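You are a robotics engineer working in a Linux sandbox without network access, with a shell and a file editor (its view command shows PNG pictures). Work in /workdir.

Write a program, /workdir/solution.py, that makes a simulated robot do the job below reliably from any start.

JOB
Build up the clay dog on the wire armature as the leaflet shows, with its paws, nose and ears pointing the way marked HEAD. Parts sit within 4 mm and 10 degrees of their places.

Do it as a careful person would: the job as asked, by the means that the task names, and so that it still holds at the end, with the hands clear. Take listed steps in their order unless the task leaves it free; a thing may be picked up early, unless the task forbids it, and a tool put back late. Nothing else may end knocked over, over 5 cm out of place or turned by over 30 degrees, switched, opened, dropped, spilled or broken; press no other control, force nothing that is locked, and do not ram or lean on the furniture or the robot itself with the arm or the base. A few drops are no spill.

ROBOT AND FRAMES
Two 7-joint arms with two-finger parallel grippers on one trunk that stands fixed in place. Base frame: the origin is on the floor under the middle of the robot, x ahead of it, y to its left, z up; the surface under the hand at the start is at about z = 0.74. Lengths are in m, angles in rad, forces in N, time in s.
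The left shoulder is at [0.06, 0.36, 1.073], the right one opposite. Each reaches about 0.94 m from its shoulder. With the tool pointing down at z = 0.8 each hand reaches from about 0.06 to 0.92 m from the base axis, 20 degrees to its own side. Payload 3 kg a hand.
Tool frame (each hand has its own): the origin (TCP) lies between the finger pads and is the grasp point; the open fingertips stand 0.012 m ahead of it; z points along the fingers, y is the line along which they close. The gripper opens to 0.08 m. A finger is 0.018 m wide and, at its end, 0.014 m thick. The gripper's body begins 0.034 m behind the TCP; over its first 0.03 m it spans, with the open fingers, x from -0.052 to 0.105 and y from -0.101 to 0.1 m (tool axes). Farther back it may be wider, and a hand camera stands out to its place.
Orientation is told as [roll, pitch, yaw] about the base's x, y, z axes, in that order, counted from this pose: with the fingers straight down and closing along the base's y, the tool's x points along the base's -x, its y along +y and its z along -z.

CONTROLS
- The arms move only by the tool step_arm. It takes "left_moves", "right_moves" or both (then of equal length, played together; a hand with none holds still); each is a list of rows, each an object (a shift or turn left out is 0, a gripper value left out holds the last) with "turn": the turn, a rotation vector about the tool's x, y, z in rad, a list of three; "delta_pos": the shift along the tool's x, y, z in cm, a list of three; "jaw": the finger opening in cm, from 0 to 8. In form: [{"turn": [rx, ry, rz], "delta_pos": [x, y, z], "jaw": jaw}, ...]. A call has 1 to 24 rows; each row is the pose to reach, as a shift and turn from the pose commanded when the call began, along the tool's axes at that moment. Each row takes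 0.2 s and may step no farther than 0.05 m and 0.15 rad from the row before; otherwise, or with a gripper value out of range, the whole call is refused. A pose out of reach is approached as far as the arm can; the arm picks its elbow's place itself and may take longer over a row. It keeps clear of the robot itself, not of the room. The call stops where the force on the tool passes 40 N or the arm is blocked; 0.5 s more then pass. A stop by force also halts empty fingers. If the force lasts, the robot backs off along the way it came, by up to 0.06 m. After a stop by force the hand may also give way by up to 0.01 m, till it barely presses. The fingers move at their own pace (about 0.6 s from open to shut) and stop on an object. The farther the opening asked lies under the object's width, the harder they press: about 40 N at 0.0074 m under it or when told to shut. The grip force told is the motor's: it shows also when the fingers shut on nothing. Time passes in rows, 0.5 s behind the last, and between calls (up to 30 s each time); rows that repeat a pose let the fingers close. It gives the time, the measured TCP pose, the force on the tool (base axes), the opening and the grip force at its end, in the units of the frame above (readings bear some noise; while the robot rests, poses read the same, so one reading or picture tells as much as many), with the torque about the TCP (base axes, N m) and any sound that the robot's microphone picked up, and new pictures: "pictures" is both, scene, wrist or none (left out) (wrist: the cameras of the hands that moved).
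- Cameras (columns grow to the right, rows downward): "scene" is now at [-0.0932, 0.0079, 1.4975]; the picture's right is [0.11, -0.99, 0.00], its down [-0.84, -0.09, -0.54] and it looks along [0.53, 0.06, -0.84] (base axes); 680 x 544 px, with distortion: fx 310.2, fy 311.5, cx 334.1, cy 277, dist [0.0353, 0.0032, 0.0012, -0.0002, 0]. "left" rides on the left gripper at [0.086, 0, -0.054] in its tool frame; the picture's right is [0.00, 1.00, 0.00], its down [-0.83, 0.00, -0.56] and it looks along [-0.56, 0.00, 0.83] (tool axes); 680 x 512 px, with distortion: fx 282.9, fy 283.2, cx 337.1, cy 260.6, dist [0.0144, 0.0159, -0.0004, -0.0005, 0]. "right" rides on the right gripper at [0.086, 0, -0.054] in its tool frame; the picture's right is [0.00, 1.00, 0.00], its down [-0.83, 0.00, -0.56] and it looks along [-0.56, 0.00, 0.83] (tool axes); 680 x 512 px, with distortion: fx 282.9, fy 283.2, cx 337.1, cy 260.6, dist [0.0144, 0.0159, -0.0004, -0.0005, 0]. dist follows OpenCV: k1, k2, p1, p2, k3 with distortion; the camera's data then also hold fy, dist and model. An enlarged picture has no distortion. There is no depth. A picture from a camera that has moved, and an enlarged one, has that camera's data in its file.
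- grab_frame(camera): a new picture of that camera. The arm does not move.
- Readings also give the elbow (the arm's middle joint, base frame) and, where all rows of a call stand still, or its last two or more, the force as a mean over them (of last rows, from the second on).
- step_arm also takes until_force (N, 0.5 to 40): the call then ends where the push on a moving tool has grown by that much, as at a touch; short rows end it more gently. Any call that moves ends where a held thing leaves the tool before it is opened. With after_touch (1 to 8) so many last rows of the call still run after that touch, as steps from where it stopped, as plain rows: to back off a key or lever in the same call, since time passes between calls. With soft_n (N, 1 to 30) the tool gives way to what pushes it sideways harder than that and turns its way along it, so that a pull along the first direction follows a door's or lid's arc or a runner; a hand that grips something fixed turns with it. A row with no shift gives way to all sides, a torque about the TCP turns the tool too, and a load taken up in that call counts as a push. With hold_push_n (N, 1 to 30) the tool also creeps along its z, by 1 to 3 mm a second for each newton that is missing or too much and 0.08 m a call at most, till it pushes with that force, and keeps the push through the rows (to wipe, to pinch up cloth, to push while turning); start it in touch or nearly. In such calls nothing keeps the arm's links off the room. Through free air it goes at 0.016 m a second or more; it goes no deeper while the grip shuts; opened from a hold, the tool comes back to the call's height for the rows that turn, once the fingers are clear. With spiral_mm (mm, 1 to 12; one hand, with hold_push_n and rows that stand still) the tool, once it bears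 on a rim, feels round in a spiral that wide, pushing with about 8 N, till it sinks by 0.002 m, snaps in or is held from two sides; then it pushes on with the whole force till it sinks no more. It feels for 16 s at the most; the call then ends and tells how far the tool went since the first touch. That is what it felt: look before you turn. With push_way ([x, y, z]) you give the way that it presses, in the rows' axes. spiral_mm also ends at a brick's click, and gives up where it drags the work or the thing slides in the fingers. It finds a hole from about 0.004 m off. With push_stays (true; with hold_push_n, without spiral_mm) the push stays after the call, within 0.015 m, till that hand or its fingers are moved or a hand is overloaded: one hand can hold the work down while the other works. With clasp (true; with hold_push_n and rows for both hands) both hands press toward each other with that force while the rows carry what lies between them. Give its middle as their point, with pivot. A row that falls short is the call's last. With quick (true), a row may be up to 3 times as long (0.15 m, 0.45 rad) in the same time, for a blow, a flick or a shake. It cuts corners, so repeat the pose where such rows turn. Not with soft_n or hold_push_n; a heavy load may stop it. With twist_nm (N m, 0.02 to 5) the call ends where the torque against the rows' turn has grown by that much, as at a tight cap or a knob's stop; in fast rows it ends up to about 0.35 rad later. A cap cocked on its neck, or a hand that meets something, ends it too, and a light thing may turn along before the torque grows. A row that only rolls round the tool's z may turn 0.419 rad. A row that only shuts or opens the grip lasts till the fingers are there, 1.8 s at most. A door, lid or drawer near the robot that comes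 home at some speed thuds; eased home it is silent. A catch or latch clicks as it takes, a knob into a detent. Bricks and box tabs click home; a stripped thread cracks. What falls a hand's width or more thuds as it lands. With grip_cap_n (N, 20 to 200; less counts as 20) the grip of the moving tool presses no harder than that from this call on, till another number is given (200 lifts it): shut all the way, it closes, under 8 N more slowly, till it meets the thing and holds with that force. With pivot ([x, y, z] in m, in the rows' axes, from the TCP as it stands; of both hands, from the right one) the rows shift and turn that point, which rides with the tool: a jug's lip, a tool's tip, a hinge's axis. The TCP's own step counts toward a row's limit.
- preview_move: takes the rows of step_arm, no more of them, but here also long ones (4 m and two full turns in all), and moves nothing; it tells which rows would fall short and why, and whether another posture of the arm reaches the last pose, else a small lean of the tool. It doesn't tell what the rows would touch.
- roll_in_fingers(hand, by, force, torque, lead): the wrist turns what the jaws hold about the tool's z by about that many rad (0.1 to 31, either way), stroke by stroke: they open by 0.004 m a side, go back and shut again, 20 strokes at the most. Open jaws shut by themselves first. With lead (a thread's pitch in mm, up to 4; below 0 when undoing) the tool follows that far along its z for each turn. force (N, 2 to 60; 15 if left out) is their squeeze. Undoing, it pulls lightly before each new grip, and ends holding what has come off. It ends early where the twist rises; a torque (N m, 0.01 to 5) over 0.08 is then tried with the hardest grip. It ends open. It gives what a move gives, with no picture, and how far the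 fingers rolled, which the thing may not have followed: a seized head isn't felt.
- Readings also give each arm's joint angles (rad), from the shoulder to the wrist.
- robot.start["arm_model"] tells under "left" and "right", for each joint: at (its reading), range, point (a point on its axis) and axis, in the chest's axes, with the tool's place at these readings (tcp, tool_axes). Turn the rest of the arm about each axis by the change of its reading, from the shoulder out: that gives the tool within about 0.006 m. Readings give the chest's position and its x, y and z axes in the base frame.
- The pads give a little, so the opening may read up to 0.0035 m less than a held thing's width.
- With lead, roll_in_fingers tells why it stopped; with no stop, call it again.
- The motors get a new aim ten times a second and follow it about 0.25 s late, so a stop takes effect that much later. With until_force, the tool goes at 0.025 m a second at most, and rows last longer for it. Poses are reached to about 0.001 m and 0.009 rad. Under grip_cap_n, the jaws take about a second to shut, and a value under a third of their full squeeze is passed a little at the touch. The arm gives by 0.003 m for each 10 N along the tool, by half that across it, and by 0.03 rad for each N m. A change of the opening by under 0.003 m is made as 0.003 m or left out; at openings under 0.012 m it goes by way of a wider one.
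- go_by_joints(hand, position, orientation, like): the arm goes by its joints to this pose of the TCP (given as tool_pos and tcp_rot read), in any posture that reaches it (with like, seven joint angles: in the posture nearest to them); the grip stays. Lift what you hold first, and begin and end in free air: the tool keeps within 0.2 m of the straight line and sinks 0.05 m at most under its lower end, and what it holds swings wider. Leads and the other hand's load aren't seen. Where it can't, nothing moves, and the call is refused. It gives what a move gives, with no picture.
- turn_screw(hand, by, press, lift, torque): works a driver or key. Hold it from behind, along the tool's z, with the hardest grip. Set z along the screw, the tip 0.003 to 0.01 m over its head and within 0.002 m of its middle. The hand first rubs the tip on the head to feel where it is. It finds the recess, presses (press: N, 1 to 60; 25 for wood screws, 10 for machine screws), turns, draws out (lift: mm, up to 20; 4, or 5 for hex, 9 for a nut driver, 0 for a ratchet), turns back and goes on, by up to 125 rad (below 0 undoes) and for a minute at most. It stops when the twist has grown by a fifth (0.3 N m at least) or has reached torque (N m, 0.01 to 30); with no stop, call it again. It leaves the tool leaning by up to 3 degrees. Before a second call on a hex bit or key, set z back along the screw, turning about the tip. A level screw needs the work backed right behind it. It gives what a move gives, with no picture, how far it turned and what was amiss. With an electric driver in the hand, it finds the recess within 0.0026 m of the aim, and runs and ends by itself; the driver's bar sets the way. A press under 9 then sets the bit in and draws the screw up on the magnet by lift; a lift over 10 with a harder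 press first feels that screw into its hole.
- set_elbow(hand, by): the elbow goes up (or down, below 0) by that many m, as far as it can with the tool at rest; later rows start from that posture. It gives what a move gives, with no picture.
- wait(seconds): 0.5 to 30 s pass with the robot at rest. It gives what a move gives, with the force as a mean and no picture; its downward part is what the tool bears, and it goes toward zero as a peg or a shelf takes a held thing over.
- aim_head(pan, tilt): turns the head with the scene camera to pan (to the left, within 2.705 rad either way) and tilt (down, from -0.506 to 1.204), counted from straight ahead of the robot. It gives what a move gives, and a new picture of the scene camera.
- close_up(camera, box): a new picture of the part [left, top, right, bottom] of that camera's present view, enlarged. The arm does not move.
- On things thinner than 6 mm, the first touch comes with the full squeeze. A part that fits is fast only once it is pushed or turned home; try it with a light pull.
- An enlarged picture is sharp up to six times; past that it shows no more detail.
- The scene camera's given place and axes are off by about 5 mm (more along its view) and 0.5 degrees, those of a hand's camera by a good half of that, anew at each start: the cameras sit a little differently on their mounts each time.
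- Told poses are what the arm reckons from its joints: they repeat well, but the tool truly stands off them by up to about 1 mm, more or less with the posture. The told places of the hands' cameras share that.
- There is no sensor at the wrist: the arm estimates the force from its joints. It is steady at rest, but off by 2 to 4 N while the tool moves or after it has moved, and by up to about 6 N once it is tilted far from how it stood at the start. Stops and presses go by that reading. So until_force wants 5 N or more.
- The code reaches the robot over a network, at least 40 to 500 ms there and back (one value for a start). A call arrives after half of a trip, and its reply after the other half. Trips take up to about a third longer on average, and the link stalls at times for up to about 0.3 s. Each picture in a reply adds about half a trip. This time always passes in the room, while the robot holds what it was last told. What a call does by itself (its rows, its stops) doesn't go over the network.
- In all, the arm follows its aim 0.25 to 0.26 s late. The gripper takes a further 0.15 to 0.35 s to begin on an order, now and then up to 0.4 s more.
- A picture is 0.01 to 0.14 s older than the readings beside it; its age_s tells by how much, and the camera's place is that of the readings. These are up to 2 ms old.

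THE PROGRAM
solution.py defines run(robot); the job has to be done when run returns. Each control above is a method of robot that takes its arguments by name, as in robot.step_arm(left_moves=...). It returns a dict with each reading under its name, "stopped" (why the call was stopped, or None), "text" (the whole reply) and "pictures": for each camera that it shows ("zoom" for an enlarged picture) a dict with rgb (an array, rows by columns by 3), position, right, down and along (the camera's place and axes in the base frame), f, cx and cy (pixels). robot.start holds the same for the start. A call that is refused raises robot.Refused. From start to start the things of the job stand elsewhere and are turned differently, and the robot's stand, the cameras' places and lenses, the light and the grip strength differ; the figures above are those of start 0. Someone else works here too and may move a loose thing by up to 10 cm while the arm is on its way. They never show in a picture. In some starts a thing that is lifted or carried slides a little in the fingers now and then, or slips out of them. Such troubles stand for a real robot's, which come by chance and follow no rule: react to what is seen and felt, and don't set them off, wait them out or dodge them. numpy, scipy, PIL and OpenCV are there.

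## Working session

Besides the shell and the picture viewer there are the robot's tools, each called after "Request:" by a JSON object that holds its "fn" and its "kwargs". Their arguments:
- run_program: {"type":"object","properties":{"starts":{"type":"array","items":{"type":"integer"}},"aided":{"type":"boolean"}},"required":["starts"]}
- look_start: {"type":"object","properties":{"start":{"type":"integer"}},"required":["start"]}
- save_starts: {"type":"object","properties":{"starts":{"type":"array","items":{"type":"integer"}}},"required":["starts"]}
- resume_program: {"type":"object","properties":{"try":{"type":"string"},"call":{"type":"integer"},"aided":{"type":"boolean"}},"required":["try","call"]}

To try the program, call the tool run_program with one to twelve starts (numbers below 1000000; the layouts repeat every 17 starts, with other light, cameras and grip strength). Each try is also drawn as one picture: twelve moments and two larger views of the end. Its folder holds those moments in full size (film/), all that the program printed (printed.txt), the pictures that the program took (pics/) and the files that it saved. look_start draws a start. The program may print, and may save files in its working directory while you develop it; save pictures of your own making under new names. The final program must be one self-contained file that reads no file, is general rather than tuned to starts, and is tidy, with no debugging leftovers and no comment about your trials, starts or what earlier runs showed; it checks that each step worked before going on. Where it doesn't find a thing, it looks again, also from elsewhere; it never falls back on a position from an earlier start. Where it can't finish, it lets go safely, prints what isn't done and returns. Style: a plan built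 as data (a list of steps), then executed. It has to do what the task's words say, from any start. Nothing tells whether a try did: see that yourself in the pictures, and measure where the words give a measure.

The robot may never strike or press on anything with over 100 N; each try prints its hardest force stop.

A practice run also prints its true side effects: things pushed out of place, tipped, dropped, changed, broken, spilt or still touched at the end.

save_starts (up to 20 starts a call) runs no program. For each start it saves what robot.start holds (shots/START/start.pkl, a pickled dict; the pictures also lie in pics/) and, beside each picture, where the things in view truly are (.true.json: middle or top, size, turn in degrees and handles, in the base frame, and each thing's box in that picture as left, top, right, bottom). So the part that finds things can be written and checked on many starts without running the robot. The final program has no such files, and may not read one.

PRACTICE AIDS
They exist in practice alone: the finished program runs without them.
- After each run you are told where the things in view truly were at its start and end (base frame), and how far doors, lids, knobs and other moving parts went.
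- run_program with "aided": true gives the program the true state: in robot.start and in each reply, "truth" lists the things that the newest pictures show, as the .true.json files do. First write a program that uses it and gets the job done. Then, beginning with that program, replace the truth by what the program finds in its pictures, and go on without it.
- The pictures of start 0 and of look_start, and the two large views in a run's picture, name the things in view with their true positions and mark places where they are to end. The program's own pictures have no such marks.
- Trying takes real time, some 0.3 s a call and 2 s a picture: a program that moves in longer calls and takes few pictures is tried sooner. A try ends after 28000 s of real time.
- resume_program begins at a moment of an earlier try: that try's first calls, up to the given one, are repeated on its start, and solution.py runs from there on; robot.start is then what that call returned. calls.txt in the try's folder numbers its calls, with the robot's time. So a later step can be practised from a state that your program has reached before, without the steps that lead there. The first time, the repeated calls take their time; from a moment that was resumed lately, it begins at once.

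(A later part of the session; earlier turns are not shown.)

```bash
cd /workdir; cat src/a_head.py src/c_shape.py src/d_picture.py
```

```text
"""Builds the clay dog on its wire armature.

The hand cameras map the table, find the armature and tell each clay part by its outline. For each
step of PLAN a grip is sought that is free both where the part lies and at its seat; if there is
none, the part is first set down in a better way. The other hand's camera then measures how the part
sits in the fingers, the part is lowered onto its wire or peg, and its place is checked in pictures.

Lengths are in metres and angles in radians, unless noted. The armature's frame lies in the middle
of the board's top, with x toward HEAD. A part's frame lies between its holes on its underside, with
the armature's axes once the part is in place.
"""
from collections import namedtuple
from contextlib import contextmanager, suppress
from functools import cached_property, lru_cache, partial
from itertools import product

import cv2
import numpy as np
from scipy import ndimage
from scipy.spatial import ConvexHull, cKDTree
from scipy.spatial.transform import Rotation

# The leaflet. Seats and the top of the wire or peg are in mm in the armature's frame; "on" names the
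# part whose pegs carry this one. A part that "spins" may be put on any way round and turned afterwards.
Step = namedtuple("Step", "part seats peg_top on spins", defaults=[None, False])
PLAN = [
    Step("front paw", [(55, 14.5, 0), (55, -14.5, 0)], 139),
    Step("hind paw", [(-68, 14.5, 0), (-68, -14.5, 0)], 139),
    Step("upper foreleg", [(55, 14.5, 51.8), (55, -14.5, 51.8)], 139),
    Step("thigh", [(-68, 14.5, 54.1), (-68, -14.5, 54.1)], 139),
    Step("rump", [(-68, 0, 104.2)], 139),
    Step("breast", [(55, 0, 100.5)], 139),
    Step("ribcage", [(2, 0, 94.3)], 124),
    Step("back strip", [(-13.8, 0.5, 152.4)], 160, "ribcage"),
    Step("tail", [(-79.6, 0, 151.8)], 165.5, "rump"),
    Step("neck", [(63, 0, 152.3)], 172, "breast"),
    Step("head", [(74, 0, 196.4)], 212, "neck", spins=True),
    Step("ear", [(70.7, 10.5, 225.6), (70.7, -10.5, 225.6)], 234.2, "head", spins=True),
]

# Moves are sought with ever more leeway: the highest cost, the height above its seat from which a part
# may slide down by itself, and how often it may be set down on the table first.
LEEWAYS = [(9, 0.02, 1), (14, 0.02, 3), (28, 0.06, 3)]
# The highest cost of a sure grip, and of one that will do for a move low over the table.
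SURE, RISKIEST = 7, 26

# The workplace.
TABLE, MAT_TOP, BOARD_TOP, TALLEST = 0.740, 0.752, 0.768, 1.05
LEAFLET_WIDTH, LEAFLET_LEAN = 0.42, 0.29
PLINTH = np.array([0.22, 0.08, 0.03])
AREA = np.array([[0.14, -0.62], [0.98, 0.62]])
BOARD = np.array([[0.125, 0.055, 0], [-0.125, 0.055, 0], [-0.125, -0.055, 0], [0.125, -0.055, 0]])
WIRES = np.array([[0.055, 0.0145, 0], [0.055, -0.0145, 0], [-0.068, 0.0145, 0], [-0.068, -0.0145, 0]])
WIRE_TOP = 0.139
POST = np.array([0.002, 0, 0])
POST_BLOCKS = [(0.004, 0.004, 0, 0.091), (0.013, 0.01, 0.091, 0.094), (0.003, 0.003, 0.094, 0.124)]
TRAVEL = 1.19                           # height of the tool for long moves and for most pictures
SIDE_ROOM = 0.72                        # how far to either side the arms may go, as a wall may be near
PARK_AT = np.array([0.36, 0.59, TRAVEL])
SHOW_HEIGHT = 1.17                      # where one hand shows a part to the other's camera

# The robot. The hand is a set of boxes in the tool frame: low corner, high corner, and the finger
# (-1 or 1) that the box moves with.
SIDE = {"left": 1, "right": -1}
OTHER = {"left": "right", "right": "left"}
HAND = [
    ((-0.009, 0, -0.008), (0.009, 0.015, 0.012), 1),
    ((-0.009, -0.015, -0.008), (0.009, 0, 0.012), -1),
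    ((-0.0105, 0.003, -0.034), (0.0105, 0.027, -0.008), 1),
    ((-0.0105, -0.027, -0.034), (0.0105, -0.003, -0.008), -1),
    ((-0.021, -0.102, -0.06), (0.021, 0.102, -0.033), 0),
    ((-0.032, -0.104, -0.125), (0.032, 0.104, -0.06), 0),
    ((-0.052, -0.016, -0.078), (-0.03, 0.016, -0.042), 0),
    ((0.068, -0.014, -0.081), (0.106, 0.014, -0.046), 0),
    ((0.02, -0.006, -0.095), (0.08, 0.006, -0.072), 0),
    ((-0.048, -0.088, -0.16), (0.048, 0.088, -0.1), 0),
]
POINTING_DOWN = np.diag([-1.0, 1.0, -1.0])
CAMERA_AT = np.array([0.0865, 0, -0.054])
CAMERA_AXES = np.array([[0, 1, 0], [-0.8271, 0, -0.5622], [-0.5622, 0, 0.8271]]).T
FULL_OPEN = 0.08
GRIP_FORCE = 25
UP = np.array([0.0, 0.0, 1.0])


# ---------------------------------------------------------------------------------------- geometry

def pose(rotation=np.eye(3), position=np.zeros(3)):
    rotation, position = np.asarray(rotation), np.asarray(position)
    result = np.zeros(np.broadcast_shapes(rotation.shape[:-2], position.shape[:-1]) + (4, 4))
    result[..., :3, :3], result[..., :3, 3], result[..., 3, 3] = rotation, position, 1
    return result


def inverse(frame):
    back = np.swapaxes(frame[..., :3, :3], -1, -2)
    return pose(back, -(back @ frame[..., :3, 3:])[..., 0])


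def apply(frame, points):
    if frame.ndim == 2:
        return points @ frame[:3, :3].T + frame[:3, 3]
    return points @ np.swapaxes(frame[:, :3, :3], 1, 2) + frame[:, None, :3, 3]


def turn(vector):
    return Rotation.from_rotvec(vector).as_matrix()


def turn_z(angle):
    return turn(np.multiply.outer(angle, UP))


def turn_vector(rotation):
    return Rotation.from_matrix(rotation).as_rotvec()


def heading(frame):
    return np.arctan2(frame[1, 0] - frame[0, 1], frame[0, 0] + frame[1, 1])


def raised(frame, height):
    return pose(position=np.multiply.outer(height, UP)) @ frame


def unit(vectors):
    return vectors / (np.linalg.norm(vectors, axis=-1, keepdims=True) + 1e-15)


def circle(count):
    angles = 2 * np.pi * np.arange(count) / count
    return np.c_[np.cos(angles), np.sin(angles)]


def sphere(count):
    """Directions spread evenly, the first one straight up."""
    heights, angles = np.linspace(1, -1, count), 2.39996 * np.arange(count)
    return np.c_[np.sqrt(1 - heights ** 2)[:, None] * np.c_[np.cos(angles), np.sin(angles)], heights]


def righting(ways):
    """The least rotations that make these directions point up."""
    axes = unit(np.cross(ways, UP) + [1e-9, 0, 0])
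    return turn(axes * np.arccos(np.clip(ways[..., 2:], -1, 1)))


def grid(*axes):
    return np.stack(np.meshgrid(*axes, indexing="ij"), -1)


def disc(radius):
    steps = np.arange(-int(radius), int(radius) + 1)
    return (np.linalg.norm(grid(steps, steps), axis=2) <= radius).astype(np.uint8)


def thinned(points, spacing):
    """Indices of one point in each cube of that size."""
    return np.unique(np.floor(points / spacing).astype(int) @ [1 << 40, 1 << 20, 1], return_index=True)[1]


def facing(azimuth, tilt=0.0):
    """Tool axes with the camera looking toward the azimuth and the fingers tilted that way."""
    return turn_z(azimuth) @ turn([0, -tilt, 0]) @ POINTING_DOWN


def between(start, goal, step, angle=0.13):
    """Evenly spaced poses on the straight way from start to goal, the goal included."""
    spin, shift = turn_vector(start[:3, :3].T @ goal[:3, :3]), goal[:3, 3] - start[:3, 3]
    count = int(max(np.linalg.norm(shift) / step, np.linalg.norm(spin) / angle)) + 1
    shares = np.arange(1, count + 1)[:, None] / count
    return pose(start[:3, :3] @ turn(shares * spin), start[:3, 3] + shares * shift)


def hand_boxes(opening):
    return np.array([[low, high] + np.array([0, side * opening / 2, 0]) for low, high, side in HAND])


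def hidden(points, eye, tool, opening, margin=0.0015):
    """Which of the points a hand hides from the eye."""
    boxes, local = hand_boxes(opening), apply(inverse(tool), points)
    way = apply(inverse(tool), eye) - local + 1e-12
    first, second = (boxes[:, None, 0] - margin - local) / way, (boxes[:, None, 1] + margin - local) / way
    enter, leave = np.minimum(first, second).max(2), np.maximum(first, second).min(2)
    return ((enter < leave) & (leave > 0) & (leave < 1)).any(0)


class Arm:
    """The kinematics of one arm, for many postures at once."""

    REST = np.array([0, 0, 0, 2.2, 0, 1.0, -0.8])
    WEIGHT = np.array([0.3, 0.1, 1, 0.05, 1, 0.3, 0.1])

    def __init__(self, start, hand):
        model, self.side = start["arm_model"][hand], SIDE[hand]
        chest = pose(np.transpose(start["chest axes"]), start["chest position"])
        self.zero, (self.low, self.high) = np.array(model["at"]), np.transpose(model["range"])
        self.points = apply(chest, np.array(model["point"]))
        self.axes = unit(np.array(model["axis"]) @ chest[:3, :3].T)
        self.cross = np.cross(np.eye(3), self.axes[:, None])
        self.tool = chest @ pose(turn(turn_vector(np.transpose(model["tool_axes"]))), model["tcp"])

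    def forward(self, joints):
        """The tool's poses, and a point on each joint's axis with that axis."""
        angles = (joints - self.zero)[..., None, None]
        turns = np.eye(3) + np.sin(angles) * self.cross + (1 - np.cos(angles)) * (self.cross @ self.cross)
        rotation, shift, points, axes = np.eye(3)[None], np.zeros((len(joints), 3)), [], []
        for joint in range(7):
            points.append(rotation @ self.points[joint] + shift)
            rotation = rotation @ turns[:, joint]
            axes.append(rotation @ self.axes[joint])
            shift = points[-1] - rotation @ self.points[joint]
        return pose(rotation, shift) @ self.tool, np.stack(points, 1), np.stack(axes, 1)

    def strain(self, joints):
        """How awkward postures are (far from rest, near a limit, wrist straight), and the gradient."""
        over = np.maximum(joints - self.high + 0.45, 0) - np.maximum(self.low + 0.45 - joints, 0)
        over[:, 5] -= np.maximum(0.5 - joints[:, 5], 0)
        away = joints - self.REST
        return (self.WEIGHT * away ** 2 + 20 * over ** 2).sum(1), self.WEIGHT * away + 20 * over

    def solve(self, goals, joints, rounds=50, ease=0.25):
        """Postures that reach the goals, sought from the given ones, and their strain (inf: not reached)."""
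        for left in range(rounds, 0, -1):
            tool, points, axes = self.forward(joints)
            spin = turn_vector(goals[:, :3, :3] @ np.swapaxes(tool[:, :3, :3], 1, 2))
            error = np.hstack([goals[:, :3, 3] - tool[:, :3, 3], 0.3 * spin])[..., None]
            rates = np.concatenate([np.cross(axes, tool[:, None, :3, 3] - points), 0.3 * axes], 2)
            jacobian = np.swapaxes(rates, 1, 2)
            wish = -np.clip(self.strain(joints)[1] * ease * (left > 8), -0.15, 0.15)[..., None]
            rest = np.linalg.solve(jacobian @ rates + 2e-4 * np.eye(6), error - jacobian @ wish)
            change = (wish + rates @ rest)[..., 0]
            change *= np.minimum(1, 0.4 / (np.abs(change).max(1, keepdims=True) + 1e-9))
            joints = np.clip(joints + change, self.low + 0.06, self.high - 0.06)
        return joints, np.where(np.linalg.norm(error, axis=(1, 2)) < 1e-3, self.strain(joints)[0], np.inf)

    def best(self, goals):
        """The easiest posture for each goal, and its strain."""
        seeds = self.REST + np.outer([-1.8, 0, 1.8], np.eye(7)[6])
        joints, strain = self.solve(np.repeat(goals, 3, 0), np.tile(seeds, (len(goals), 1)))
        pick = 3 * np.arange(len(goals)) + strain.reshape(-1, 3).argmin(1)
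        return joints[pick], strain[pick]

    def follow(self, joints, way, ease, relief=None):
        """The postures in which the arm ends up after a series of poses, and the worst strain on the way."""
        worst = np.zeros(len(joints))
        for goals in way:
            before, (joints, strain) = joints, self.solve(goals, joints, 24, ease)
            smooth = (np.abs(joints - before).max(1) < 1.5) & ~self.cramped(joints)
            worst = np.where(smooth, np.maximum(worst, strain), np.inf)
            if relief:
                worst[relief.touches(*self.balls(joints))] = np.inf
        return joints, worst

    def balls(self, joints):
        """Centres and radii of balls that enclose the wrist and the forearm, which bulges inward."""
        tool, points, axes = self.forward(joints)
        wrist, flange, up = points[:, 5], points[:, 6], -tool[:, :3, 2]
        back, inward = self.side * axes[:, 4], -self.side * axes[:, 5]
        centres = [flange + 0.05 * up, flange + 0.12 * up, wrist, wrist + 0.075 * inward,
                   wrist + 0.08 * (back + inward), wrist + 0.16 * back + 0.05 * inward, wrist + 0.24 * back,
                   wrist + 0.32 * back]
        return np.stack(centres, 1), np.array([0.06, 0.06, 0.07, 0.075, 0.07, 0.08, 0.085, 0.085])

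    def bulk(self, joints):
        """Those balls, and more that enclose the hand."""
        (centres, radii), tool = self.balls(joints), self.forward(joints)[0]
        hand = apply(tool, np.array([[0, -0.05, -0.08], [0, 0.05, -0.08], [0.06, 0, -0.06], [0, 0, -0.02]]))
        return np.hstack([centres, hand]), np.r_[radii, [0.07] * 4]

    @cached_property
    def parked(self):
        return self.best(pose(facing(0), [PARK_AT * [1, self.side, 1]]))[0][0]

    def overreach(self, joints):
        """By how much postures take up more room to the side than is allowed."""
        centres, radii = self.bulk(joints)
        return (np.abs(centres[..., 1]) + radii - SIDE_ROOM).max(1).clip(0)

    def cramped(self, joints):
        """Whether postures bring the arm too far out, near a pedestal or near the other, parked arm."""
        (centres, radii), (parked, sizes) = self.bulk(joints), self.bulk(self.parked[None])
        pedestal = self.points[0] + np.outer([-0.24, -0.12, 0, 0.12], UP)
        others = np.vstack([pedestal[:3], np.vstack([pedestal, parked[0]]) * [1, -1, 1]])
        sizes = np.r_[[0.085] * 3, [0.135] * 4, sizes + 0.02]
        near = np.linalg.norm(centres[:, :, None] - others, axis=3) < radii[:, None] + sizes
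        return near.any((1, 2)) | (self.overreach(joints) > 0)

    def above(self, goals):
        """Poses at travel height over the goals, drawn in or out to where the arm reaches well."""
        tops = raised(goals, TRAVEL - goals[:, 2, 3] + 0.1 * np.maximum(goals[:, 2, 2] + 0.47, 0))
        out = tops[:, :2, 3] - 0.2 * tops[:, :2, 2] - self.points[0, :2]
        radius = np.linalg.norm(out, axis=1, keepdims=True)
        tops[:, :2, 3] += out * (np.clip(radius, 0.36, 0.64) / radius - 1)
        return tops


# ------------------------------------------------------------------------------------------ shapes

# The parts, each a stack of convex slices along an axis, with pegs (x, y, bottom, top, radius in mm,
# and sides). A row holds a slice's level and how far it reaches in 24 directions, in 0.1 mm.
MODELS = {}


def loft(levels, reach, axis="z"):
    """The corners of each slice, and the normals of the faces below, between and above the slices."""
    count = reach.shape[1]
    ways = circle(count)
    lines = np.linalg.inv(np.stack([ways, np.roll(ways, -1, 0)], 1))
    flat = (lines @ np.stack([reach, np.roll(reach, -1, 1)], -1)[..., None])[..., 0]
    corners = np.dstack([flat, np.tile(levels[:, None], count)])
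    slopes = -np.diff(reach, axis=0) / np.diff(levels)[:, None]
    walls = unit(np.dstack([np.tile(ways, (len(slopes), 1, 1)), slopes]))
    normals = np.concatenate([np.tile(-UP, (1, count, 1)), walls, np.tile(UP, (1, count, 1))])
    order = [2, 0, 1] if axis == "x" else [0, 1, 2]
    return corners[..., order], normals[..., order]


class Shape:
    """The mesh of a part, with points on its skin, its centre of mass, and the grips that have failed on it."""

    def __init__(self, name):
        axis, pegs, table = MODELS[name]
        rows = np.array(table.split(), float).reshape(-1, 25) / 1e4
        lofts = [loft(rows[:, 0], rows[:, 1:], axis)]
        for x, y, bottom, top, radius, sides in pegs:
            reach = np.tile(radius + circle(sides) @ [x, y], (2, 1))
            lofts.append(loft(np.array([bottom, top]) / 1e3, reach / 1e3))
        self.name, self.bands, self.faults = name, [], []
        edges, faces, quads, quad_normals, first = [], [], [], [], 0
        for corners, normals in lofts:
            index = first + np.arange(corners.size // 3).reshape(corners.shape[:2])
            first += index.size
            self.bands += [index[level:level + 2].ravel() for level in range(len(index) - 1)]
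            edges += [np.dstack([index[:-1], index[1:]]), np.dstack([np.roll(index, 1, 1), index])]
            faces += [np.dstack([normals[1:-1], np.roll(normals[1:-1], -1, 1)]),
                      np.dstack([normals[:-1], normals[1:]])]
            rings = np.pad(corners, ((1, 1), (0, 0), (0, 0)), "edge")
            rings[[0, -1]] = rings[[0, -1]].mean(1, keepdims=True)
            before = np.roll(rings, 1, 1)
            quads.append(np.stack([before[:-1], rings[:-1], rings[1:], before[1:]], 2).reshape(-1, 4, 3))
            quad_normals.append(normals.reshape(-1, 3))
        self.vertices = np.vstack([corners.reshape(-1, 3) for corners, _ in lofts])
        self.edges = np.vstack([pairs.reshape(-1, 2) for pairs in edges])
        self.faces = np.vstack([pairs.reshape(-1, 2, 3) for pairs in faces])
        quads = np.vstack(quads)
        u, v = grid(np.linspace(0, 1, 40), np.linspace(0, 1, 16)).reshape(-1, 2).T
        skin = (np.c_[(1 - u) * (1 - v), u * (1 - v), u * v, (1 - u) * v] @ quads).reshape(-1, 3)
        kept = thinned(skin, 0.0015)
        self.skin, self.normals = skin[kept], np.vstack(quad_normals)[kept // len(u)]
        triangles = np.vstack([quads[:, :3], quads[:, [0, 2, 3]]])
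        volumes = np.linalg.det(triangles) / 6
        self.volume, self.centre = volumes.sum(), volumes @ triangles.sum(1) / 4 / volumes.sum()
        self.radius = np.linalg.norm(self.vertices - self.centre, axis=1).max()
        self.hull = self.vertices[ConvexHull(self.vertices).vertices] - self.centre
        ways = grid(*[np.arange(-15, 16, dtype=np.float32)] * 3)
        self.tips = self.hull[np.stack([(sheet @ self.hull.T).argmax(-1) for sheet in ways])]

    def farthest(self, ways):
        """The points that lie farthest out in these directions, counted from the centre."""
        index = (15 * ways + 15.5).astype(np.int8)
        return self.tips[index[..., 0], index[..., 1], index[..., 2]]

    @cached_property
    def rests(self):
        """The rotations in which the part rests on a table, each with the tilt that makes it fall."""
        ups = np.vstack([-ConvexHull(self.hull).equations[:, :3], sphere(1500)])
        heights = -(ups @ self.hull.T).min(1)
        lower = [(ups[heights < height - 1e-5] @ up).max(initial=0) for up, height in zip(ups, heights)]
        firmness = np.arccos(np.minimum(lower, 1)) / 2
        firm = np.flatnonzero(firmness > 0.165)
        return [(righting(ups[index]), firmness[index]) for index in firm[thinned(ups[firm] + 0.1, 0.2)]]

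    def resting(self, rotation, spot):
        """The pose with that rotation in which the part lies on the spot."""
        return pose(rotation, spot - (self.hull @ rotation[2]).min() * UP - rotation @ self.centre)

    def outline(self, picture, frame, spacing=0.0012):
        """Points along the outline in a picture: their places, their pixels and the outward normals."""
        sight = apply(inverse(frame), picture.eye) - self.vertices[self.edges[:, 0]]
        sides = (self.faces @ sight[..., None])[..., 0]
        rim = np.flatnonzero(sides.prod(1) < 0)
        corners, depth = picture.project(apply(frame, self.vertices))
        if depth.min() < 0.015:
            return np.zeros((0, 3)), np.zeros((0, 2)), np.zeros((0, 2))
        scale = picture.focal / depth.mean()
        runs = corners[self.edges[rim, 1]] - corners[self.edges[rim, 0]]
        lengths = np.r_[0, np.cumsum(np.linalg.norm(runs, axis=1))] / scale
        spots = np.arange(spacing / 2, lengths[-1], spacing)
        which, share = np.divmod(np.interp(spots, lengths, np.arange(len(lengths))), 1)
        edge, runs = rim[which.astype(int)], unit(runs[which.astype(int)])
        start, end = self.vertices[self.edges[edge].T]
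        points = apply(frame, start + share[:, None] * (end - start))
        pixels, normals = picture.project(points)[0], runs[:, ::-1] * [1, -1]
        outward = unit((np.abs(sides[edge, ::-1, None]) * self.faces[edge]).sum(1)) @ frame[:3, :3].T
        normals *= np.sign(((picture.project(points + 1e-4 * outward)[0] - pixels) * normals).sum(1))[:, None]
        zoom = 1 / (0.00025 * scale)
        origin = corners.min(0) - 6 / zoom
        canvas = np.zeros(((corners.max(0) - origin) * zoom + 7).astype(int)[::-1], np.uint8)
        self.draw(canvas, (corners - origin) * zoom)
        column, row = np.round((pixels - origin) * zoom + 2 * normals).astype(int).T
        outer = canvas[row, column] == 0
        return points[outer], pixels[outer], normals[outer]

    def draw(self, canvas, corners):
        corners = np.round(np.clip(corners, -1e4, 1e4) * 16).astype(np.int32)
        for band in self.bands:
            cv2.fillConvexPoly(canvas, cv2.convexHull(corners[band]), 1, shift=4)


class Part:
    """A clay part and where it is."""

    def __init__(self, shape, frame, match=1.0):
        self.shape, self.frame, self.match = shape, frame, match
        self.centre, self.skin = apply(frame, shape.centre), apply(frame, shape.skin)


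# ---------------------------------------------------------------------------------------- pictures

class Camera:
    """A hand camera: its lens, the error of its mount and the colour in which it shows the table."""

    def __init__(self, shot):
        self.focal, self.centre = shot["f"], np.array([shot["cx"], shot["cy"]])
        self.size = np.array(shot["rgb"].shape[1::-1])
        self.mount = np.zeros(6)
        self.table_colour = self.redness = None

    def box(self, target, radius, fingers):
        """The part of the view around a ball that is given in the tool frame."""
        local = (target - CAMERA_AT) @ CAMERA_AXES
        middle = self.centre + self.focal * local[:2] / local[2]
        room = np.array([self.size[0], self.size[1] if fingers else self.centre[1] + 0.24 * self.focal])
        half = np.clip(radius * self.focal * np.linalg.norm(local) / local[2] ** 2, 43, room[1] / 2)
        span = np.minimum(2 * half * self.size / self.size[1], room)
        corner = np.clip(middle - span / 2, 0, room - span)
        return [int(value) for value in (*corner, *(corner + span))]

    def learn_colour(self, pictures):
        pixels = np.vstack([cv2.blur(picture.rgb, (5, 5))[::8, ::8].reshape(-1, 3) for picture in pictures])
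        green = pixels[:, 1] / (pixels[:, 0] + 1.0 * pixels[:, 2] + 5)
        self.table_colour = np.median(pixels[green > np.percentile(green, 75)], 0)
        self.redness = float(self.table_colour[0] / self.table_colour[2])


class Picture:
    """An enlarged picture. "screen" is the pose and opening of a hand that may hide things in it."""

    def __init__(self, shot, camera, screen=None):
        self.rgb, self.camera, self.screen = shot["rgb"], camera, screen
        axes = np.stack([shot["right"], shot["down"], shot["along"]], 1)
        self.told = pose(turn(turn_vector(axes)), shot["position"])
        self.focal, self.centre = shot["f"], np.array([shot["cx"], shot["cy"]]) - 0.5
        self.size = np.array(self.rgb.shape[1::-1])
        self.holder, self.blind = np.eye(4), np.zeros(self.rgb.shape[:2], bool)
        self.place()

    def place(self, shift=np.zeros(3)):
        mount = self.camera.mount
        self.frame = pose(position=shift) @ self.told @ pose(turn(mount[:3]), mount[3:])
        self.eye, self.shift = self.frame[:3, 3], shift

    @cached_property
    def clay(self):
        """Above zero on clay, brass and wood, below it on all else. Red is guessed where it is burnt out."""
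        red, green, blue = cv2.split(self.rgb.astype(np.float32))
        table = self.camera.table_colour
        guess = green * np.float32(1.55 * table[0] / table[1]) + 70 * (green > 245)
        red = np.where(red > 245, np.maximum(red, guess), red).astype(np.float32)
        return cv2.GaussianBlur(red - 1.8 * self.camera.redness * blue, (0, 0), 0.8).round().astype(np.int16)

    @cached_property
    def ground(self):
        """1 on the table, 2 on a mat, else 0."""
        colours = cv2.blur(self.rgb, (5, 5))
        red, green, blue = cv2.split(colours / np.float32(self.camera.table_colour))
        grey = (red + blue) / (2 * green + 0.01)
        mat = (grey < 1.3) & (blue > 0.93 * red) & (green < 1.7)
        plain = (blue > 0.8 * red) & (green > 0.25) & (colours[..., 1] < 245)
        return np.where(grey < 1.12, 1, 2 * mat).astype(np.uint8) * plain

    @cached_property
    def gap(self):
        """The distance in pixels to the rim of what may be clay, below zero within it."""
        mask = ((self.clay > 2) | self.blind).astype(np.uint8)
        outside, inside = (cv2.distanceTransform(side, cv2.DIST_L2, 3) for side in (1 - mask, mask))
        return (outside - inside).clip(-1000, 1000).astype(np.float16)

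    def silhouette(self, points):
        """The pixels that a convex thing with these points covers."""
        (pixels, depth), mask = self.project(points), np.zeros(self.blind.shape, np.uint8)
        if (depth > 0.03).sum() > 2:
            cv2.fillConvexPoly(mask, cv2.convexHull(pixels[depth > 0.03].astype(np.int32)), 1)
        return mask > 0

    def project(self, points):
        local = (points - self.eye) @ self.frame[:3, :3]
        depth = np.maximum(local[..., 2], 0.01)
        return self.centre + self.focal * local[..., :2] / depth[..., None], depth

    def shows(self, pixels, border=4):
        return ((pixels > border) & (pixels < self.size - 1 - border)).all(-1)

    def sample(self, image, pixels):
        pixels = pixels.astype(np.float32)
        return cv2.remap(image, pixels[..., 0], pixels[..., 1], cv2.INTER_LINEAR, None, cv2.BORDER_REPLICATE)

    def nearest(self, image, pixels):
        index = np.clip(pixels + 0.5, 0, self.size - 1).astype(np.int32)
        return image[index[..., 1], index[..., 0]]

    def sight_planes(self, pixels, normals):
        """Normals, in the camera's axes, of the planes of sight through lines in the picture."""
        return unit(np.c_[normals, -(normals * (pixels - self.centre)).sum(1) / self.focal])
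```

```bash
cd /workdir; cat src/e_armature.py src/e_fit.py src/f_scene.py
```

```text
# ---------------------------------------------------------------------------------------- armature

def peaks(scores):
    """For each row the place of its top, to a fraction of a column, and its height (0: at an end)."""
    rows, top = np.arange(len(scores)), np.clip(scores.argmax(1), 1, scores.shape[1] - 2)
    before, height, after = scores[rows, top - 1], scores[rows, top], scores[rows, top + 1]
    shift = np.clip(0.5 * (before - after) / np.minimum(before - 2 * height + after, -1e-6), -1, 1)
    return top + shift, height * (height >= np.maximum(before, after))


def share_of_views(pictures, points, test):
    """For each point the share of the pictures showing it in which test(picture) holds there."""
    passed, shown = np.zeros((2,) + points.shape[:-1])
    for picture in pictures:
        pixels = picture.project(points)[0]
        visible = picture.shows(pixels)
        shown += visible
        passed += visible & picture.nearest(test(picture), pixels)
    return passed / np.maximum(shown, 2)


def find_board(pictures):
    """The rough pose of the board, or None."""
    cells = grid(*map(np.arange, *AREA, [0.004] * 2), [BOARD_TOP])[:, :, 0]
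    wood = share_of_views(pictures, cells, lambda picture: picture.clay > 2)
    best, board = 0.45, None
    for angle in np.radians(np.arange(0, 180, 3)):
        beyond = (np.abs(grid(*[np.arange(-42, 43) * 0.004] * 2) @ turn_z(angle)[:2, :2]) - BOARD[0, :2]).max(2)
        inside, around = beyond < 0, (beyond > 0) & (beyond < 0.015)
        score = cv2.filter2D(wood, -1, inside / inside.sum() - 0.5 * around / around.sum())
        if score.max() > best:
            best, board = score.max(), pose(turn_z(angle), cells[np.unravel_index(score.argmax(), score.shape)])
    return board


def armature_lines(picture, frame, reach, with_wires):
    """Points on the board's far edges and on the wires, with the planes of sight where they are seen."""
    offsets = np.arange(-reach - 0.003, reach + 0.0031, 0.0002)
    eye, found = apply(inverse(frame), picture.eye), [np.zeros((0, 6))]
    lines = [(end, start, False) for start, end in zip(BOARD, np.roll(BOARD, -1, 0))
             if np.cross(end - start, eye - start)[2] > 0]
    lines += [(foot, foot + WIRE_TOP * UP, True) for foot in WIRES if with_wires]
    for start, end, is_wire in lines:
        points = np.linspace(start, end, 36)[1:-1]
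        pixels, depth = picture.project(apply(frame, points))
        normals = unit(np.gradient(pixels, axis=0))[:, ::-1] * [1, -1]
        steps = normals * (picture.focal / depth)[:, None]
        spots = pixels[:, None] + offsets[:, None] * steps[:, None]
        usable = picture.shows(spots).all(1)
        if not usable.any():
            continue
        if is_wire:
            light = ndimage.gaussian_filter1d(picture.sample(picture.rgb, spots).max(2) + 0.0, 2.5)
            beside = np.minimum(light[:, :-30], light[:, 30:])
            scores = ndimage.uniform_filter1d((beside - light[:, 15:-15]) / (beside + 10), 11)
            for other, width in [(foot, 0.006) for foot in WIRES if (foot != start).any()] + [(POST, 0.018)]:
                usable &= np.abs((points - eye) @ unit(np.cross(other - eye, UP))) > width
        else:
            scores = -ndimage.gaussian_filter1d(picture.sample(picture.rgb, spots)[..., 0] / 6, 3, order=1)[:, 15:-15]
        column, strength = peaks(scores)
        seen = pixels + (0.0002 * column - reach)[:, None] * steps
        found.append(np.hstack([points, picture.sight_planes(seen, normals)])[usable & (strength > 0.3)])
    return np.hsplit(np.vstack(found), 2)


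def fit_armature(pictures, frame, reaches=(0.012, 0.007, 0.004, 0.002, 0.002)):
    """Fits the armature's pose and the cameras' mounts. Gives the pose and the count of points that agree."""
    cameras = list(dict.fromkeys(picture.camera for picture in pictures))
    state = np.concatenate([np.zeros(3)] + [camera.mount for camera in cameras] + [np.zeros(3)] * len(pictures))
    spread = np.r_[[1] * 3, np.tile(np.repeat([0.005, 0.003], 3), len(cameras)), [0.0005] * 3 * len(pictures)]
    mounts, shifts = state[3:3 + 6 * len(cameras)].reshape(-1, 6), state[3 + 6 * len(cameras):].reshape(-1, 3)
    for reach in reaches:
        lines = [armature_lines(picture, frame, reach, reach < 0.005) for picture in pictures]
        for softness in (reach / 2, reach / 5, reach / 8):
            hessian, gradient, agreeing = np.diag(spread ** -2.0), state / spread ** 2, 0
            for index, (picture, (points, planes)) in enumerate(zip(pictures, lines)):
                points, normals = apply(frame, points), planes @ picture.frame[:3, :3].T
                local = apply(inverse(picture.frame), points)
                errors, rates = (local * planes).sum(1), np.zeros((len(points), len(state)))
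                mount, shift = 3 + 6 * cameras.index(picture.camera), 3 + mounts.size + 3 * index
                rates[:, :3] = np.c_[normals[:, :2], np.cross(points - frame[:3, 3], normals)[:, 2]]
                rates[:, mount:mount + 6] = -np.c_[np.cross(local, planes), planes]
                rates[:, shift:shift + 3] = -normals
                weighted = rates.T / (1 + (errors / softness) ** 2) / 0.0004 ** 2
                hessian, gradient = hessian + weighted @ rates, gradient + weighted @ errors
                agreeing += (np.abs(errors) < 0.0005).sum()
            state -= np.linalg.solve(hessian, gradient)
            frame = pose(turn_z(state[2]) @ frame[:3, :3], frame[:3, 3] + [*state[:2], 0])
            state[:3] = 0
            for picture, shift in zip(pictures, shifts):
                picture.camera.mount = mounts[cameras.index(picture.camera)].copy()
                picture.place(shift)
    return frame, agreeing


def find_armature(pictures):
    """The armature's pose, or None. The hind wires stand farther from the middle than the front ones."""
    board = find_board(pictures)
    if board is None:
        return None
    board = fit_armature(pictures, board, (0.012, 0.007))[0]
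    ways = [board, board @ pose(turn_z(np.pi))]
    wires = [sum((armature_lines(picture, way, 0.003, True)[0][:, 2] > 0).sum() for picture in pictures)
             for way in ways]
    return fit_armature(pictures, ways[int(np.argmax(wires))], (0.004, 0.002, 0.002))[0]


# ------------------------------------------------------------------------------------ finding parts

def in_sight(picture, points, pixels):
    visible = picture.shows(pixels, 6) & ~picture.nearest(picture.blind, pixels)
    return visible & ~hidden(points, picture.eye, *picture.screen) if picture.screen else visible


def is_there(part, picture):
    """Whether nearly all that should be in sight of a part looks like clay."""
    points = apply(part.frame, part.shape.skin - 0.002 * part.shape.normals)
    pixels = picture.project(points)[0]
    clay = picture.nearest(picture.clay, pixels[in_sight(picture, points, pixels)])
    return (clay < 0).sum() < 0.15 * len(clay) + 20


def outline_edges(shape, picture, frame, reach, on_clay):
    """The outline points for which an edge is found, the planes of sight through those edges, and
    the counts of points in sight and of points where there is plainly no clay.

    An edge is where the clay's colour ends or, with on_clay, any step in colour."""
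    points, pixels, normals = shape.outline(picture, frame)
    visible = in_sight(picture, points, pixels)
    if not visible.any():
        return np.zeros((0, 3)), np.zeros((0, 3)), 0, 0
    points, pixels, normals = points[visible], pixels[visible], normals[visible]
    scale = picture.focal / picture.project(points)[1].mean()
    steps = np.arange(-int(reach * scale) - 6, int(reach * scale) + 7)
    spots, along = pixels[:, None] + steps[:, None] * normals[:, None], normals[:, None, ::-1] * [1.2, -1.2]
    colours = sum(picture.sample(picture.rgb, spots + side * along) / 3 for side in (-1, 0, 1))
    slopes = ndimage.gaussian_filter1d(colours, 1.4, axis=1, order=1)[:, 4:-4]
    clay = picture.sample(picture.clay, spots)
    drops = slopes @ [-1, 0, 1.2 * picture.camera.redness] * (clay[:, 8:] < 0.3 * clay[:, :-8])
    if on_clay:
        drops = np.maximum(drops, 0.4 * np.linalg.norm(slopes, axis=2))
    column, strength = peaks(drops * (clay[:, :-8] > 2) * np.exp(-(steps[4:-4] / steps[-1]) ** 2))
    edges = pixels + (column + steps[4])[:, None] * normals
    planes = picture.sight_planes(edges, normals) @ picture.frame[:3, :3].T
    empty = picture.nearest(picture.clay, pixels - 0.0012 * scale * normals) < 0
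    return points[strength > 1.5], planes[strength > 1.5], len(points), empty.sum()


def fit_part(shape, pictures, frame, reaches=(0.005, 0.003, 0.002, 0.001, 0.001),
             spread=(0.3, 0.3, 0.3, 0.01, 0.01, 0.01), on_clay=False):
    """Fits a part's outline to the pictures. The frame is given in the pictures' holder.

    The state holds the part's turn and shift, a shift of all pictures and one of each picture."""
    spread = np.r_[spread, [0.0007] * 3, [0.0004] * 3 * len(pictures)]
    state, centred = np.zeros(len(spread)), frame @ pose(position=shape.centre)
    back = pose(position=-shape.centre)
    for reach in reaches:
        hessian, gradient, agreeing, count = np.diag(spread ** -2.0), state / spread ** 2, 0, 0
        for index, picture in enumerate(pictures):
            own = slice(9 + 3 * index, 12 + 3 * index)
            holder = pose(position=-state[6:9] - state[own]) @ picture.holder
            middle = holder @ centred @ pose(turn(state[:3]), state[3:6])
            points, planes, seen, empty = outline_edges(shape, picture, middle @ back, reach, on_clay)
            errors, local = ((points - picture.eye) * planes).sum(1), planes @ middle[:3, :3]
            rates = np.zeros((len(errors), len(state)))
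            rates[:, :9] = np.c_[np.cross(apply(inverse(middle), points), local), local, -planes]
            rates[:, own] = -planes
            weighted = rates.T / (1 + (3 * errors / reach) ** 2) / 0.0005 ** 2
            hessian, gradient = hessian + weighted @ rates, gradient + weighted @ errors
            agreeing, count = agreeing + np.exp(-(errors / 0.0006) ** 2).sum() - empty, count + seen
        state -= np.linalg.solve(hessian, gradient)
    return Part(shape, centred @ pose(turn(state[:3]), state[3:6]) @ back, agreeing / max(count, 20))


def best_fit(shape, pictures, frames, **options):
    return max((fit_part(shape, pictures, frame, **options) for frame in frames), key=lambda part: part.match)


def spun(shape, frame):
    """A pose turned to all sides about the part's own axis, for some parts look much alike from two sides."""
    about = pose(position=shape.centre)
    return frame @ about @ pose(turn_z(np.arange(8) * np.pi / 4)) @ inverse(about)


def fit_held(shape, pictures, grip, frames):
    """Fits a held part in the tool's frame, beginning with these poses. It may have swung between the pads."""
    fits = [fit_part(shape, pictures, frame) for frame in frames]
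    if max(fit.match for fit in fits) < 0.7:
        pivots = pose(turn(np.outer([0, -0.3, 0.3, -0.7, 0.7], [0, 1, 0]))) @ inverse(grip)
        fits += [fit_part(shape, pictures, frame, reaches=(0.012, 0.012, 0.008, 0.005, 0.003, 0.002, 0.001))
                 for frame in pivots]
    return max(fits, key=lambda fit: fit.match - 0.06 * np.linalg.norm(turn_vector((grip @ fit.frame)[:3, :3])))


def rough_fits(shape, pictures, seed, ground):
    """Tries a part in all orientations at a spot. Gives the best few poses, each with its misfit."""
    rotations = (turn_z(np.arange(14) * np.pi / 7)[:, None] @ righting(sphere(56))).reshape(-1, 3, 3)
    centres = np.tile(seed, (len(rotations), 1))
    centres[:, 2] = ground.at(seed) - (shape.farthest(-rotations[:, 2]) * rotations[:, 2]).sum(1)
    ways = np.vstack([circle(12) @ righting(unit(picture.eye - seed))[:2] for picture in pictures])
    for softness, keep in [(0.01, 784), (0.006, 150), (0.004, 60), (0.002, 40), (0.0015, 25), (0.0025, 25)]:
        arms = shape.farthest(ways @ rotations) @ np.swapaxes(rotations, 1, 2)
        errors = []
        for picture, points in zip(pictures, np.split(centres[:, None] + arms, len(pictures), 1)):
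            pixels, depth = picture.project(points)
            errors.append(picture.nearest(picture.gap, pixels) * depth / picture.focal)
        errors = np.hstack(errors)
        misfit = (np.minimum(np.abs(errors), 2 * softness) + np.clip(errors, 0, 4 * softness)).mean(1)
        kept = np.argsort(misfit)[:keep]
        rates = np.dstack([np.cross(arms[kept], ways), np.tile(ways, (len(kept), 1, 1))])
        weighted = np.swapaxes(rates, 1, 2) / (1 + (errors[kept, None] / softness) ** 2)
        damping = np.diag([3e-4] * 3 + [1] * 3)
        change = -np.linalg.solve(weighted @ rates + damping, weighted @ errors[kept, :, None])[..., 0]
        rotations, centres = turn(change[:, :3]) @ rotations[kept], centres[kept] + change[:, 3:]
    fits = []
    for rotation, centre, value in zip(rotations, centres, misfit[kept]):
        if all(np.sum(rotation * frame[:3, :3]) < 2.8 for _, _, frame in fits):
            fits.append((value, shape, pose(rotation, centre - rotation @ shape.centre)))
    return fits[:5]


def best_views(pictures, points, count=7):
    """The pictures that show the points best, from directions far apart."""
    middle, chosen = points.mean(0), []
    options = [(picture, unit(picture.eye - middle)) for picture in pictures
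               if picture.shows(picture.project(points)[0]).mean() > 0.97
               and picture.nearest(picture.blind, picture.project(points)[0]).mean() < 0.3]
    while options and len(chosen) < count:
        merits = [picture.focal / picture.project(middle)[1]
                  * min([np.linalg.norm(way - other) for _, other in chosen] + [0.7]) for picture, way in options]
        chosen.append(options.pop(int(np.argmax(merits))))
    return [picture for picture, _ in chosen]


def recognise(lump, pictures, shapes, ground):
    """The part that best explains a lump of cubes, or a piece of it; None if no part does."""
    volume, views, best = len(lump) * 0.003 ** 3, best_views(pictures, lump), None
    shapes = [shape for shape in shapes if shape.volume < 1.1 * volume]
    if len(views) < 2 or not shapes:
        return None
    pieces = [lump[np.linalg.norm(lump - spot, axis=1) < 0.03].mean(0) for spot in lump[thinned(lump, 0.03)]]
    for seeds in ([lump.mean(0)], np.array(pieces)[thinned(np.array(pieces) * [1, 1, 0], 0.015)]):
        fits = [fit for seed in seeds for shape in shapes for fit in rough_fits(shape, views, seed, ground)]
        fits.sort(key=lambda fit: fit[0])
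        for rank, (misfit, shape, frame) in enumerate(fits):
            if rank < 5 or misfit < 1.4 * fits[0][0] and all(shape is not fit[1] for fit in fits[:rank]):
                part = fit_part(shape, views, frame)
                if best is None or part.match > best.match:
                    best = part
        if best.match > 0.55:
            break
    return best if best.match > 0.4 else None


def lumps(cubes):
    """Groups of cubes that touch, the largest last."""
    if not len(cubes):
        return []
    index = tuple(np.round((cubes - cubes.min(0)) / 0.003).astype(int).T)
    filled = np.zeros(np.max(index, 1) + 1, bool)
    filled[index] = True
    labels = ndimage.label(filled)[0][index]
    return sorted((cubes[labels == label] for label in np.unique(labels)), key=len)


def apart_from(part, cubes):
    """The cubes that are neither in a part nor close beside, over or under it."""
    return cubes[cKDTree(part.skin[:, :2]).query(cubes[:, :2], distance_upper_bound=0.005)[0] > 0.005]


# ------------------------------------------------------------------------------------------- scene

class Relief:
    """A map of heights in cells of 1 mm, beginning at a corner."""

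    def __init__(self, heights, corner=AREA[0]):
        self.heights, self.corner, self.wider = heights, corner, {}

    @classmethod
    def level(cls, height, area=AREA):
        return cls(np.full(np.round(1000 * (area[1] - area[0])).astype(int), height, np.float32), area[0])

    def cells(self, points):
        index = (1000 * (points[..., :2] - self.corner) + 0.5).astype(np.int32)
        return index[..., 0].clip(0, len(self.heights) - 1), index[..., 1].clip(0, self.heights.shape[1] - 1)

    def at(self, points):
        return self.heights[self.cells(points)]

    def plus(self, *clouds):
        heights = self.heights.copy()
        for points in clouds:
            np.maximum.at(heights, self.cells(points), points[:, 2].astype(np.float32))
        return Relief(heights, self.corner)

    def fill(self, corners, height):
        cv2.fillConvexPoly(self.heights, cv2.convexHull(np.stack(self.cells(corners)[::-1], 1)), height)
        self.wider.clear()

    def widened(self, margin):
        if margin not in self.wider:
            self.wider[margin] = Relief(cv2.dilate(self.heights, disc(1000 * margin)), self.corner)
        return self.wider[margin]

    def hides(self, target, eye):
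        """Whether something stands between the eye and the surroundings of the target."""
        ray = target + np.outer(np.arange(0.045, 0.4, 0.004), unit(eye - target))
        return (self.at(ray) > ray[:, 2]).sum() > 2

    def touches(self, centres, radii):
        """For each set of balls, whether one of them reaches down into the relief."""
        spots = centres[:, :, None] + radii[:, None, None] * sphere(900)[420:]
        return (self.widened(0.006).at(spots) > spots[..., 2]).any((1, 2))


def armature_blocks(margin=0.0):
    """Points on the bottom and top of each wire and of each piece of the post."""
    blocks = [(foot, 0.0013, 0.0013, 0, WIRE_TOP) for foot in WIRES] + [(POST, *block) for block in POST_BLOCKS]
    return [foot + grid(np.linspace(-1, 1, 20) * (x + margin), np.linspace(-1, 1, 20) * (y + margin),
                        [bottom - margin, top + margin]).reshape(-1, 3) for foot, x, y, bottom, top in blocks]


def prism(corners, top):
    return np.array([[*corner, height] for corner in corners for height in np.linspace(TABLE, top, 9)])


def dog_skin(shapes, steps):
    """Points on the parts of these steps when they are in place, in the armature's frame."""
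    return np.vstack([shapes[step.part].skin + np.array(seat) / 1000 for step in steps for seat in step.seats])


class Scene:
    """What is known of the table: the fixed things, the loose parts, the parts already built in, and the
    spots where there has been trouble."""

    def __init__(self, pictures, armature, shapes):
        self.armature, self.shapes = armature, shapes
        self.loose, self.built, self.strays, self.screens = [], [], np.zeros((0, 3)), []
        self.troubled = []
        self.ground = Relief.level(TABLE)
        cells = grid(*map(np.arange, *AREA, [0.003] * 2), [TABLE + 0.006])[:, :, 0]
        table, mat, clay = (share_of_views(pictures, cells, test) for test in (
            lambda picture: picture.ground == 1, lambda picture: picture.ground == 2, lambda picture: picture.clay > 2))

        def patches(mask, core=True):
            labels, count = ndimage.label(ndimage.binary_opening(mask, np.ones((5, 5))))
            return [cells[(labels == label) & core][:, :2].astype(np.float32) for label in range(1, count + 1)]
        self.edge = cv2.convexHull(max(patches(table + mat + clay > 0.7), key=len))
        for patch in patches(mat > 0.5):
            middle, size, angle = cv2.minAreaRect(patch)
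            if min(size) > 0.06 and self.room(middle) > 0:
                corners = cv2.boxPoints((middle, (size[0] + 0.005, size[1] + 0.005), angle))
                self.ground.fill(corners, MAT_TOP)
                self.screens += [prism(side, MAT_TOP) for side in zip(corners, np.roll(corners, 1, 0))]
        self.ground.fill(apply(armature, BOARD), BOARD_TOP)
        covered = (table + mat < 0.2) & (self.ground.widened(0.01).at(cells) < BOARD_TOP - 0.001)
        for patch in patches(covered, ndimage.binary_opening(covered & (clay < 0.5), np.ones((2, 2)))):
            patch = patch[[max(self.room(spot), self.room(spot - [0.2, 0])) > 0.012 for spot in patch]]
            if len(patch) > 150:
                self.add_tall(cv2.convexHull(patch[patch[:, 0] < patch[:, 0].min() + 0.22])[:, 0])

    def add_tall(self, corners):
        """Adds a tall thing with that footprint. The leaflet and the plaster cast are known by their width."""
        front = unit(min(np.roll(corners, -1, 0) - corners, key=lambda side: side[1]))
        axes = turn_z(np.arctan2(front[1], front[0]))
        along, depth = (corners @ axes[:2, :2]).T
        foot = along[depth < depth.min() + 0.02]
        if abs(np.ptp(foot) - PLINTH[0]) < 0.015:
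            top = pose(axes, axes @ [foot.min() + np.ptp(foot) / 2, depth.min() + PLINTH[1] / 2, TABLE + PLINTH[2]])
            cast = Relief.level(TABLE).plus(*[apply(top, dog_skin(self.shapes, PLAN) * [way, 1, 1]) for way in (1, -1)])
            self.ground.fill(corners, top[2, 3])
            self.ground = Relief(np.maximum(self.ground.heights, cast.widened(0.005).heights))
        else:
            lean = LEAFLET_LEAN * (abs(np.ptp(foot) - LEAFLET_WIDTH) < 0.07)
            for height in np.arange(0, TALLEST - TABLE - 0.025, 0.01):
                self.ground.fill(corners + lean * height * axes[:2, 1], TABLE + 0.03 + height)
        self.screens.append(prism(corners, TALLEST))

    def room(self, spot):
        """How far a spot lies within the table's edge."""
        return cv2.pointPolygonTest(self.edge, (float(spot[0]), float(spot[1])), True)

    def askew(self, frame):
        """By how much a pose is turned away from HEAD."""
        return heading(inverse(self.armature) @ frame)

    def crooked(self, part):
        return abs(self.askew(part.frame)) > np.radians(9)

    def called(self, name):
        return [part for part in self.loose if part.shape.name == name]

    def neighbours(self, things, reach):
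        """The loose parts within reach of some parts or places, the nearest first."""
        tree = cKDTree(np.vstack([apply(thing.frame, thing.shape.skin) for thing in things]))
        gaps = {part: tree.query(part.skin[::10])[0].min() for part in self.loose
                if all(part.frame is not thing.frame for thing in things)}
        return sorted((part for part in gaps if gaps[part] < reach), key=gaps.get)

    def relief(self, without=None):
        """The heights of everything, with one loose part left out."""
        skins = [part.skin for part in self.loose + self.built if part is not without]
        return self.ground.plus(self.strays, apply(self.armature, np.vstack(armature_blocks())), *skins)

    def free_spots(self, place, near=False):
        """Level spots, within easy reach or near by, where the part from a place could be set down."""
        heights = place.relief.widened(0.003).heights[::5, ::5]
        cells = np.dstack([AREA[0] + 0.005 * grid(*map(np.arange, heights.shape)), heights])
        level = ndimage.distance_transform_edt(ndimage.morphological_gradient(heights, 3) < 0.001) * 0.005
        clear = ndimage.distance_transform_edt(heights < MAT_TOP + 0.012) * 0.005
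        aside = (np.abs(cells[..., :2] - [0.46, 0]) - [0.1, 0.3]).clip(0).sum(2)
        away = np.linalg.norm((cells - apply(place.frame, place.shape.centre))[..., :2], axis=2)
        merit = np.minimum(clear, 0.13) - 0.3 * aside - 0.02 * (heights > TABLE + 0.005) - 0.6 * near * away
        usable = (level > place.shape.radius + 0.01) & (heights < MAT_TOP + 0.001)
        usable &= away < 0.2 if near else aside < 0.25
        for spot in self.troubled:
            usable &= np.linalg.norm((cells - spot)[..., :2], axis=2) > 0.06
        spots = []
        for spot in cells[usable][np.argsort(-merit[usable])]:
            if all(np.linalg.norm(spot - other) > 0.12 - 0.05 * near for other in spots) and self.room(spot) > 0.08:
                spots.append(spot)
                if len(spots) == 4:
                    break
        return spots

    def mark_blind(self, picture, target=None):
        """Marks in a picture what the fixed things and the dog may hide, of all or of a target."""
        blocks = [apply(self.armature, block) for block in armature_blocks(0.002)]
        for points in self.screens + blocks + [part.skin for part in self.built]:
            if target is None or (points.mean(0) - target)[:2] @ unit((picture.eye - target)[:2]) > 0.008:
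                picture.blind |= picture.silhouette(points)
        picture.blind &= picture.ground != 1

    def carve(self, pictures, low, high):
        """The small cubes off the board, between two corners, that look like clay in all the pictures."""
        cells = grid(*map(np.arange, low, high, [0.003] * 2), [0]).reshape(-1, 3)
        cells[:, 2] = self.ground.widened(0.003).at(cells)
        cells = cells[cells[:, 2] < BOARD_TOP - 0.001].astype(np.float32)
        found = []
        for height in np.arange(TABLE + 0.003, TABLE + 0.095, 0.003):
            cubes = cells[cells[:, 2] < height - 0.002] * [1, 1, 0] + height * UP
            free, clay = np.zeros((2, len(cubes)), int)
            for picture in pictures:
                pixels, depth = picture.project(cubes)
                shown = picture.shows(pixels)
                free += shown & (picture.nearest(picture.gap, pixels) * depth > 0.001 * picture.focal)
                clay += shown & (picture.nearest(picture.clay, pixels) > 2)
                cubes, free, clay = cubes[free < 2], free[free < 2], clay[free < 2]
            found.append(cubes[clay >= 3 + 5 * free])
        return np.vstack(found)

    def pins(self, pictures, low, high):
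        """Points near the tops of the thin brass pins on the mats, between two corners."""
        cells = grid(*map(np.arange, low, high, [0.001] * 2), [MAT_TOP + 0.005]).reshape(-1, 3)
        cells = cells[np.abs(self.ground.at(cells) - MAT_TOP) < 0.001]
        cells = cells[share_of_views(pictures, cells, lambda picture: picture.clay > 2) > 0.7]
        for part in self.loose:
            cells = apart_from(part, cells)
        return cells + 0.003 * UP

    def unexplained(self, pictures, cubes):
        """The cubes that look like clay where neither a known part nor the board or the table's rim shows."""
        cubes = cubes[[self.room(cube) > 0.008 for cube in cubes]]
        board, votes = prism(apply(self.armature, BOARD)[:, :2], BOARD_TOP), np.zeros(len(cubes))
        for picture in pictures:
            known = (picture.blind | picture.silhouette(board)).astype(np.uint8)
            for part in self.loose:
                part.shape.draw(known, picture.project(apply(part.frame, part.shape.vertices))[0])
            pixels, depth = picture.project(cubes)
            apart = picture.nearest(cv2.distanceTransform(1 - known, cv2.DIST_L2, 3), pixels) * depth / picture.focal
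            votes += picture.shows(pixels) & (picture.nearest(picture.clay, pixels) > 2) & (apart > 0.002)
        return cubes[votes >= 2]

    def survey(self, pictures, low, high, target=None):
        """Finds anew the loose parts between two corners, and the pins and whatever else is there."""
        def within(points):
            return ((points[..., :2] > low) & (points[..., :2] < high)).all(-1)
        for picture in pictures:
            self.mark_blind(picture, target)
        cubes = self.carve(pictures, low - 0.03, high + 0.03)
        self.loose = [part for part in self.loose if not within(part.centre)]
        for part in self.loose:
            cubes = apart_from(part, cubes)
        pending, rest = lumps(cubes), np.zeros((0, 3))
        while pending:
            lump = pending.pop()
            part = recognise(lump, pictures, self.shapes.values(), self.ground) if within(lump).any() else None
            if part is None or len(apart_from(part, lump)) > 0.95 * len(lump):
                rest = np.vstack([rest, lump[within(lump)]])
            else:
                self.loose.append(part)
                pending += lumps(apart_from(part, lump))
        rest = np.vstack([rest, self.pins(pictures, low, high)])
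        self.strays = np.vstack([self.strays[~within(self.strays)], self.unexplained(pictures, rest) + 0.001 * UP])
```

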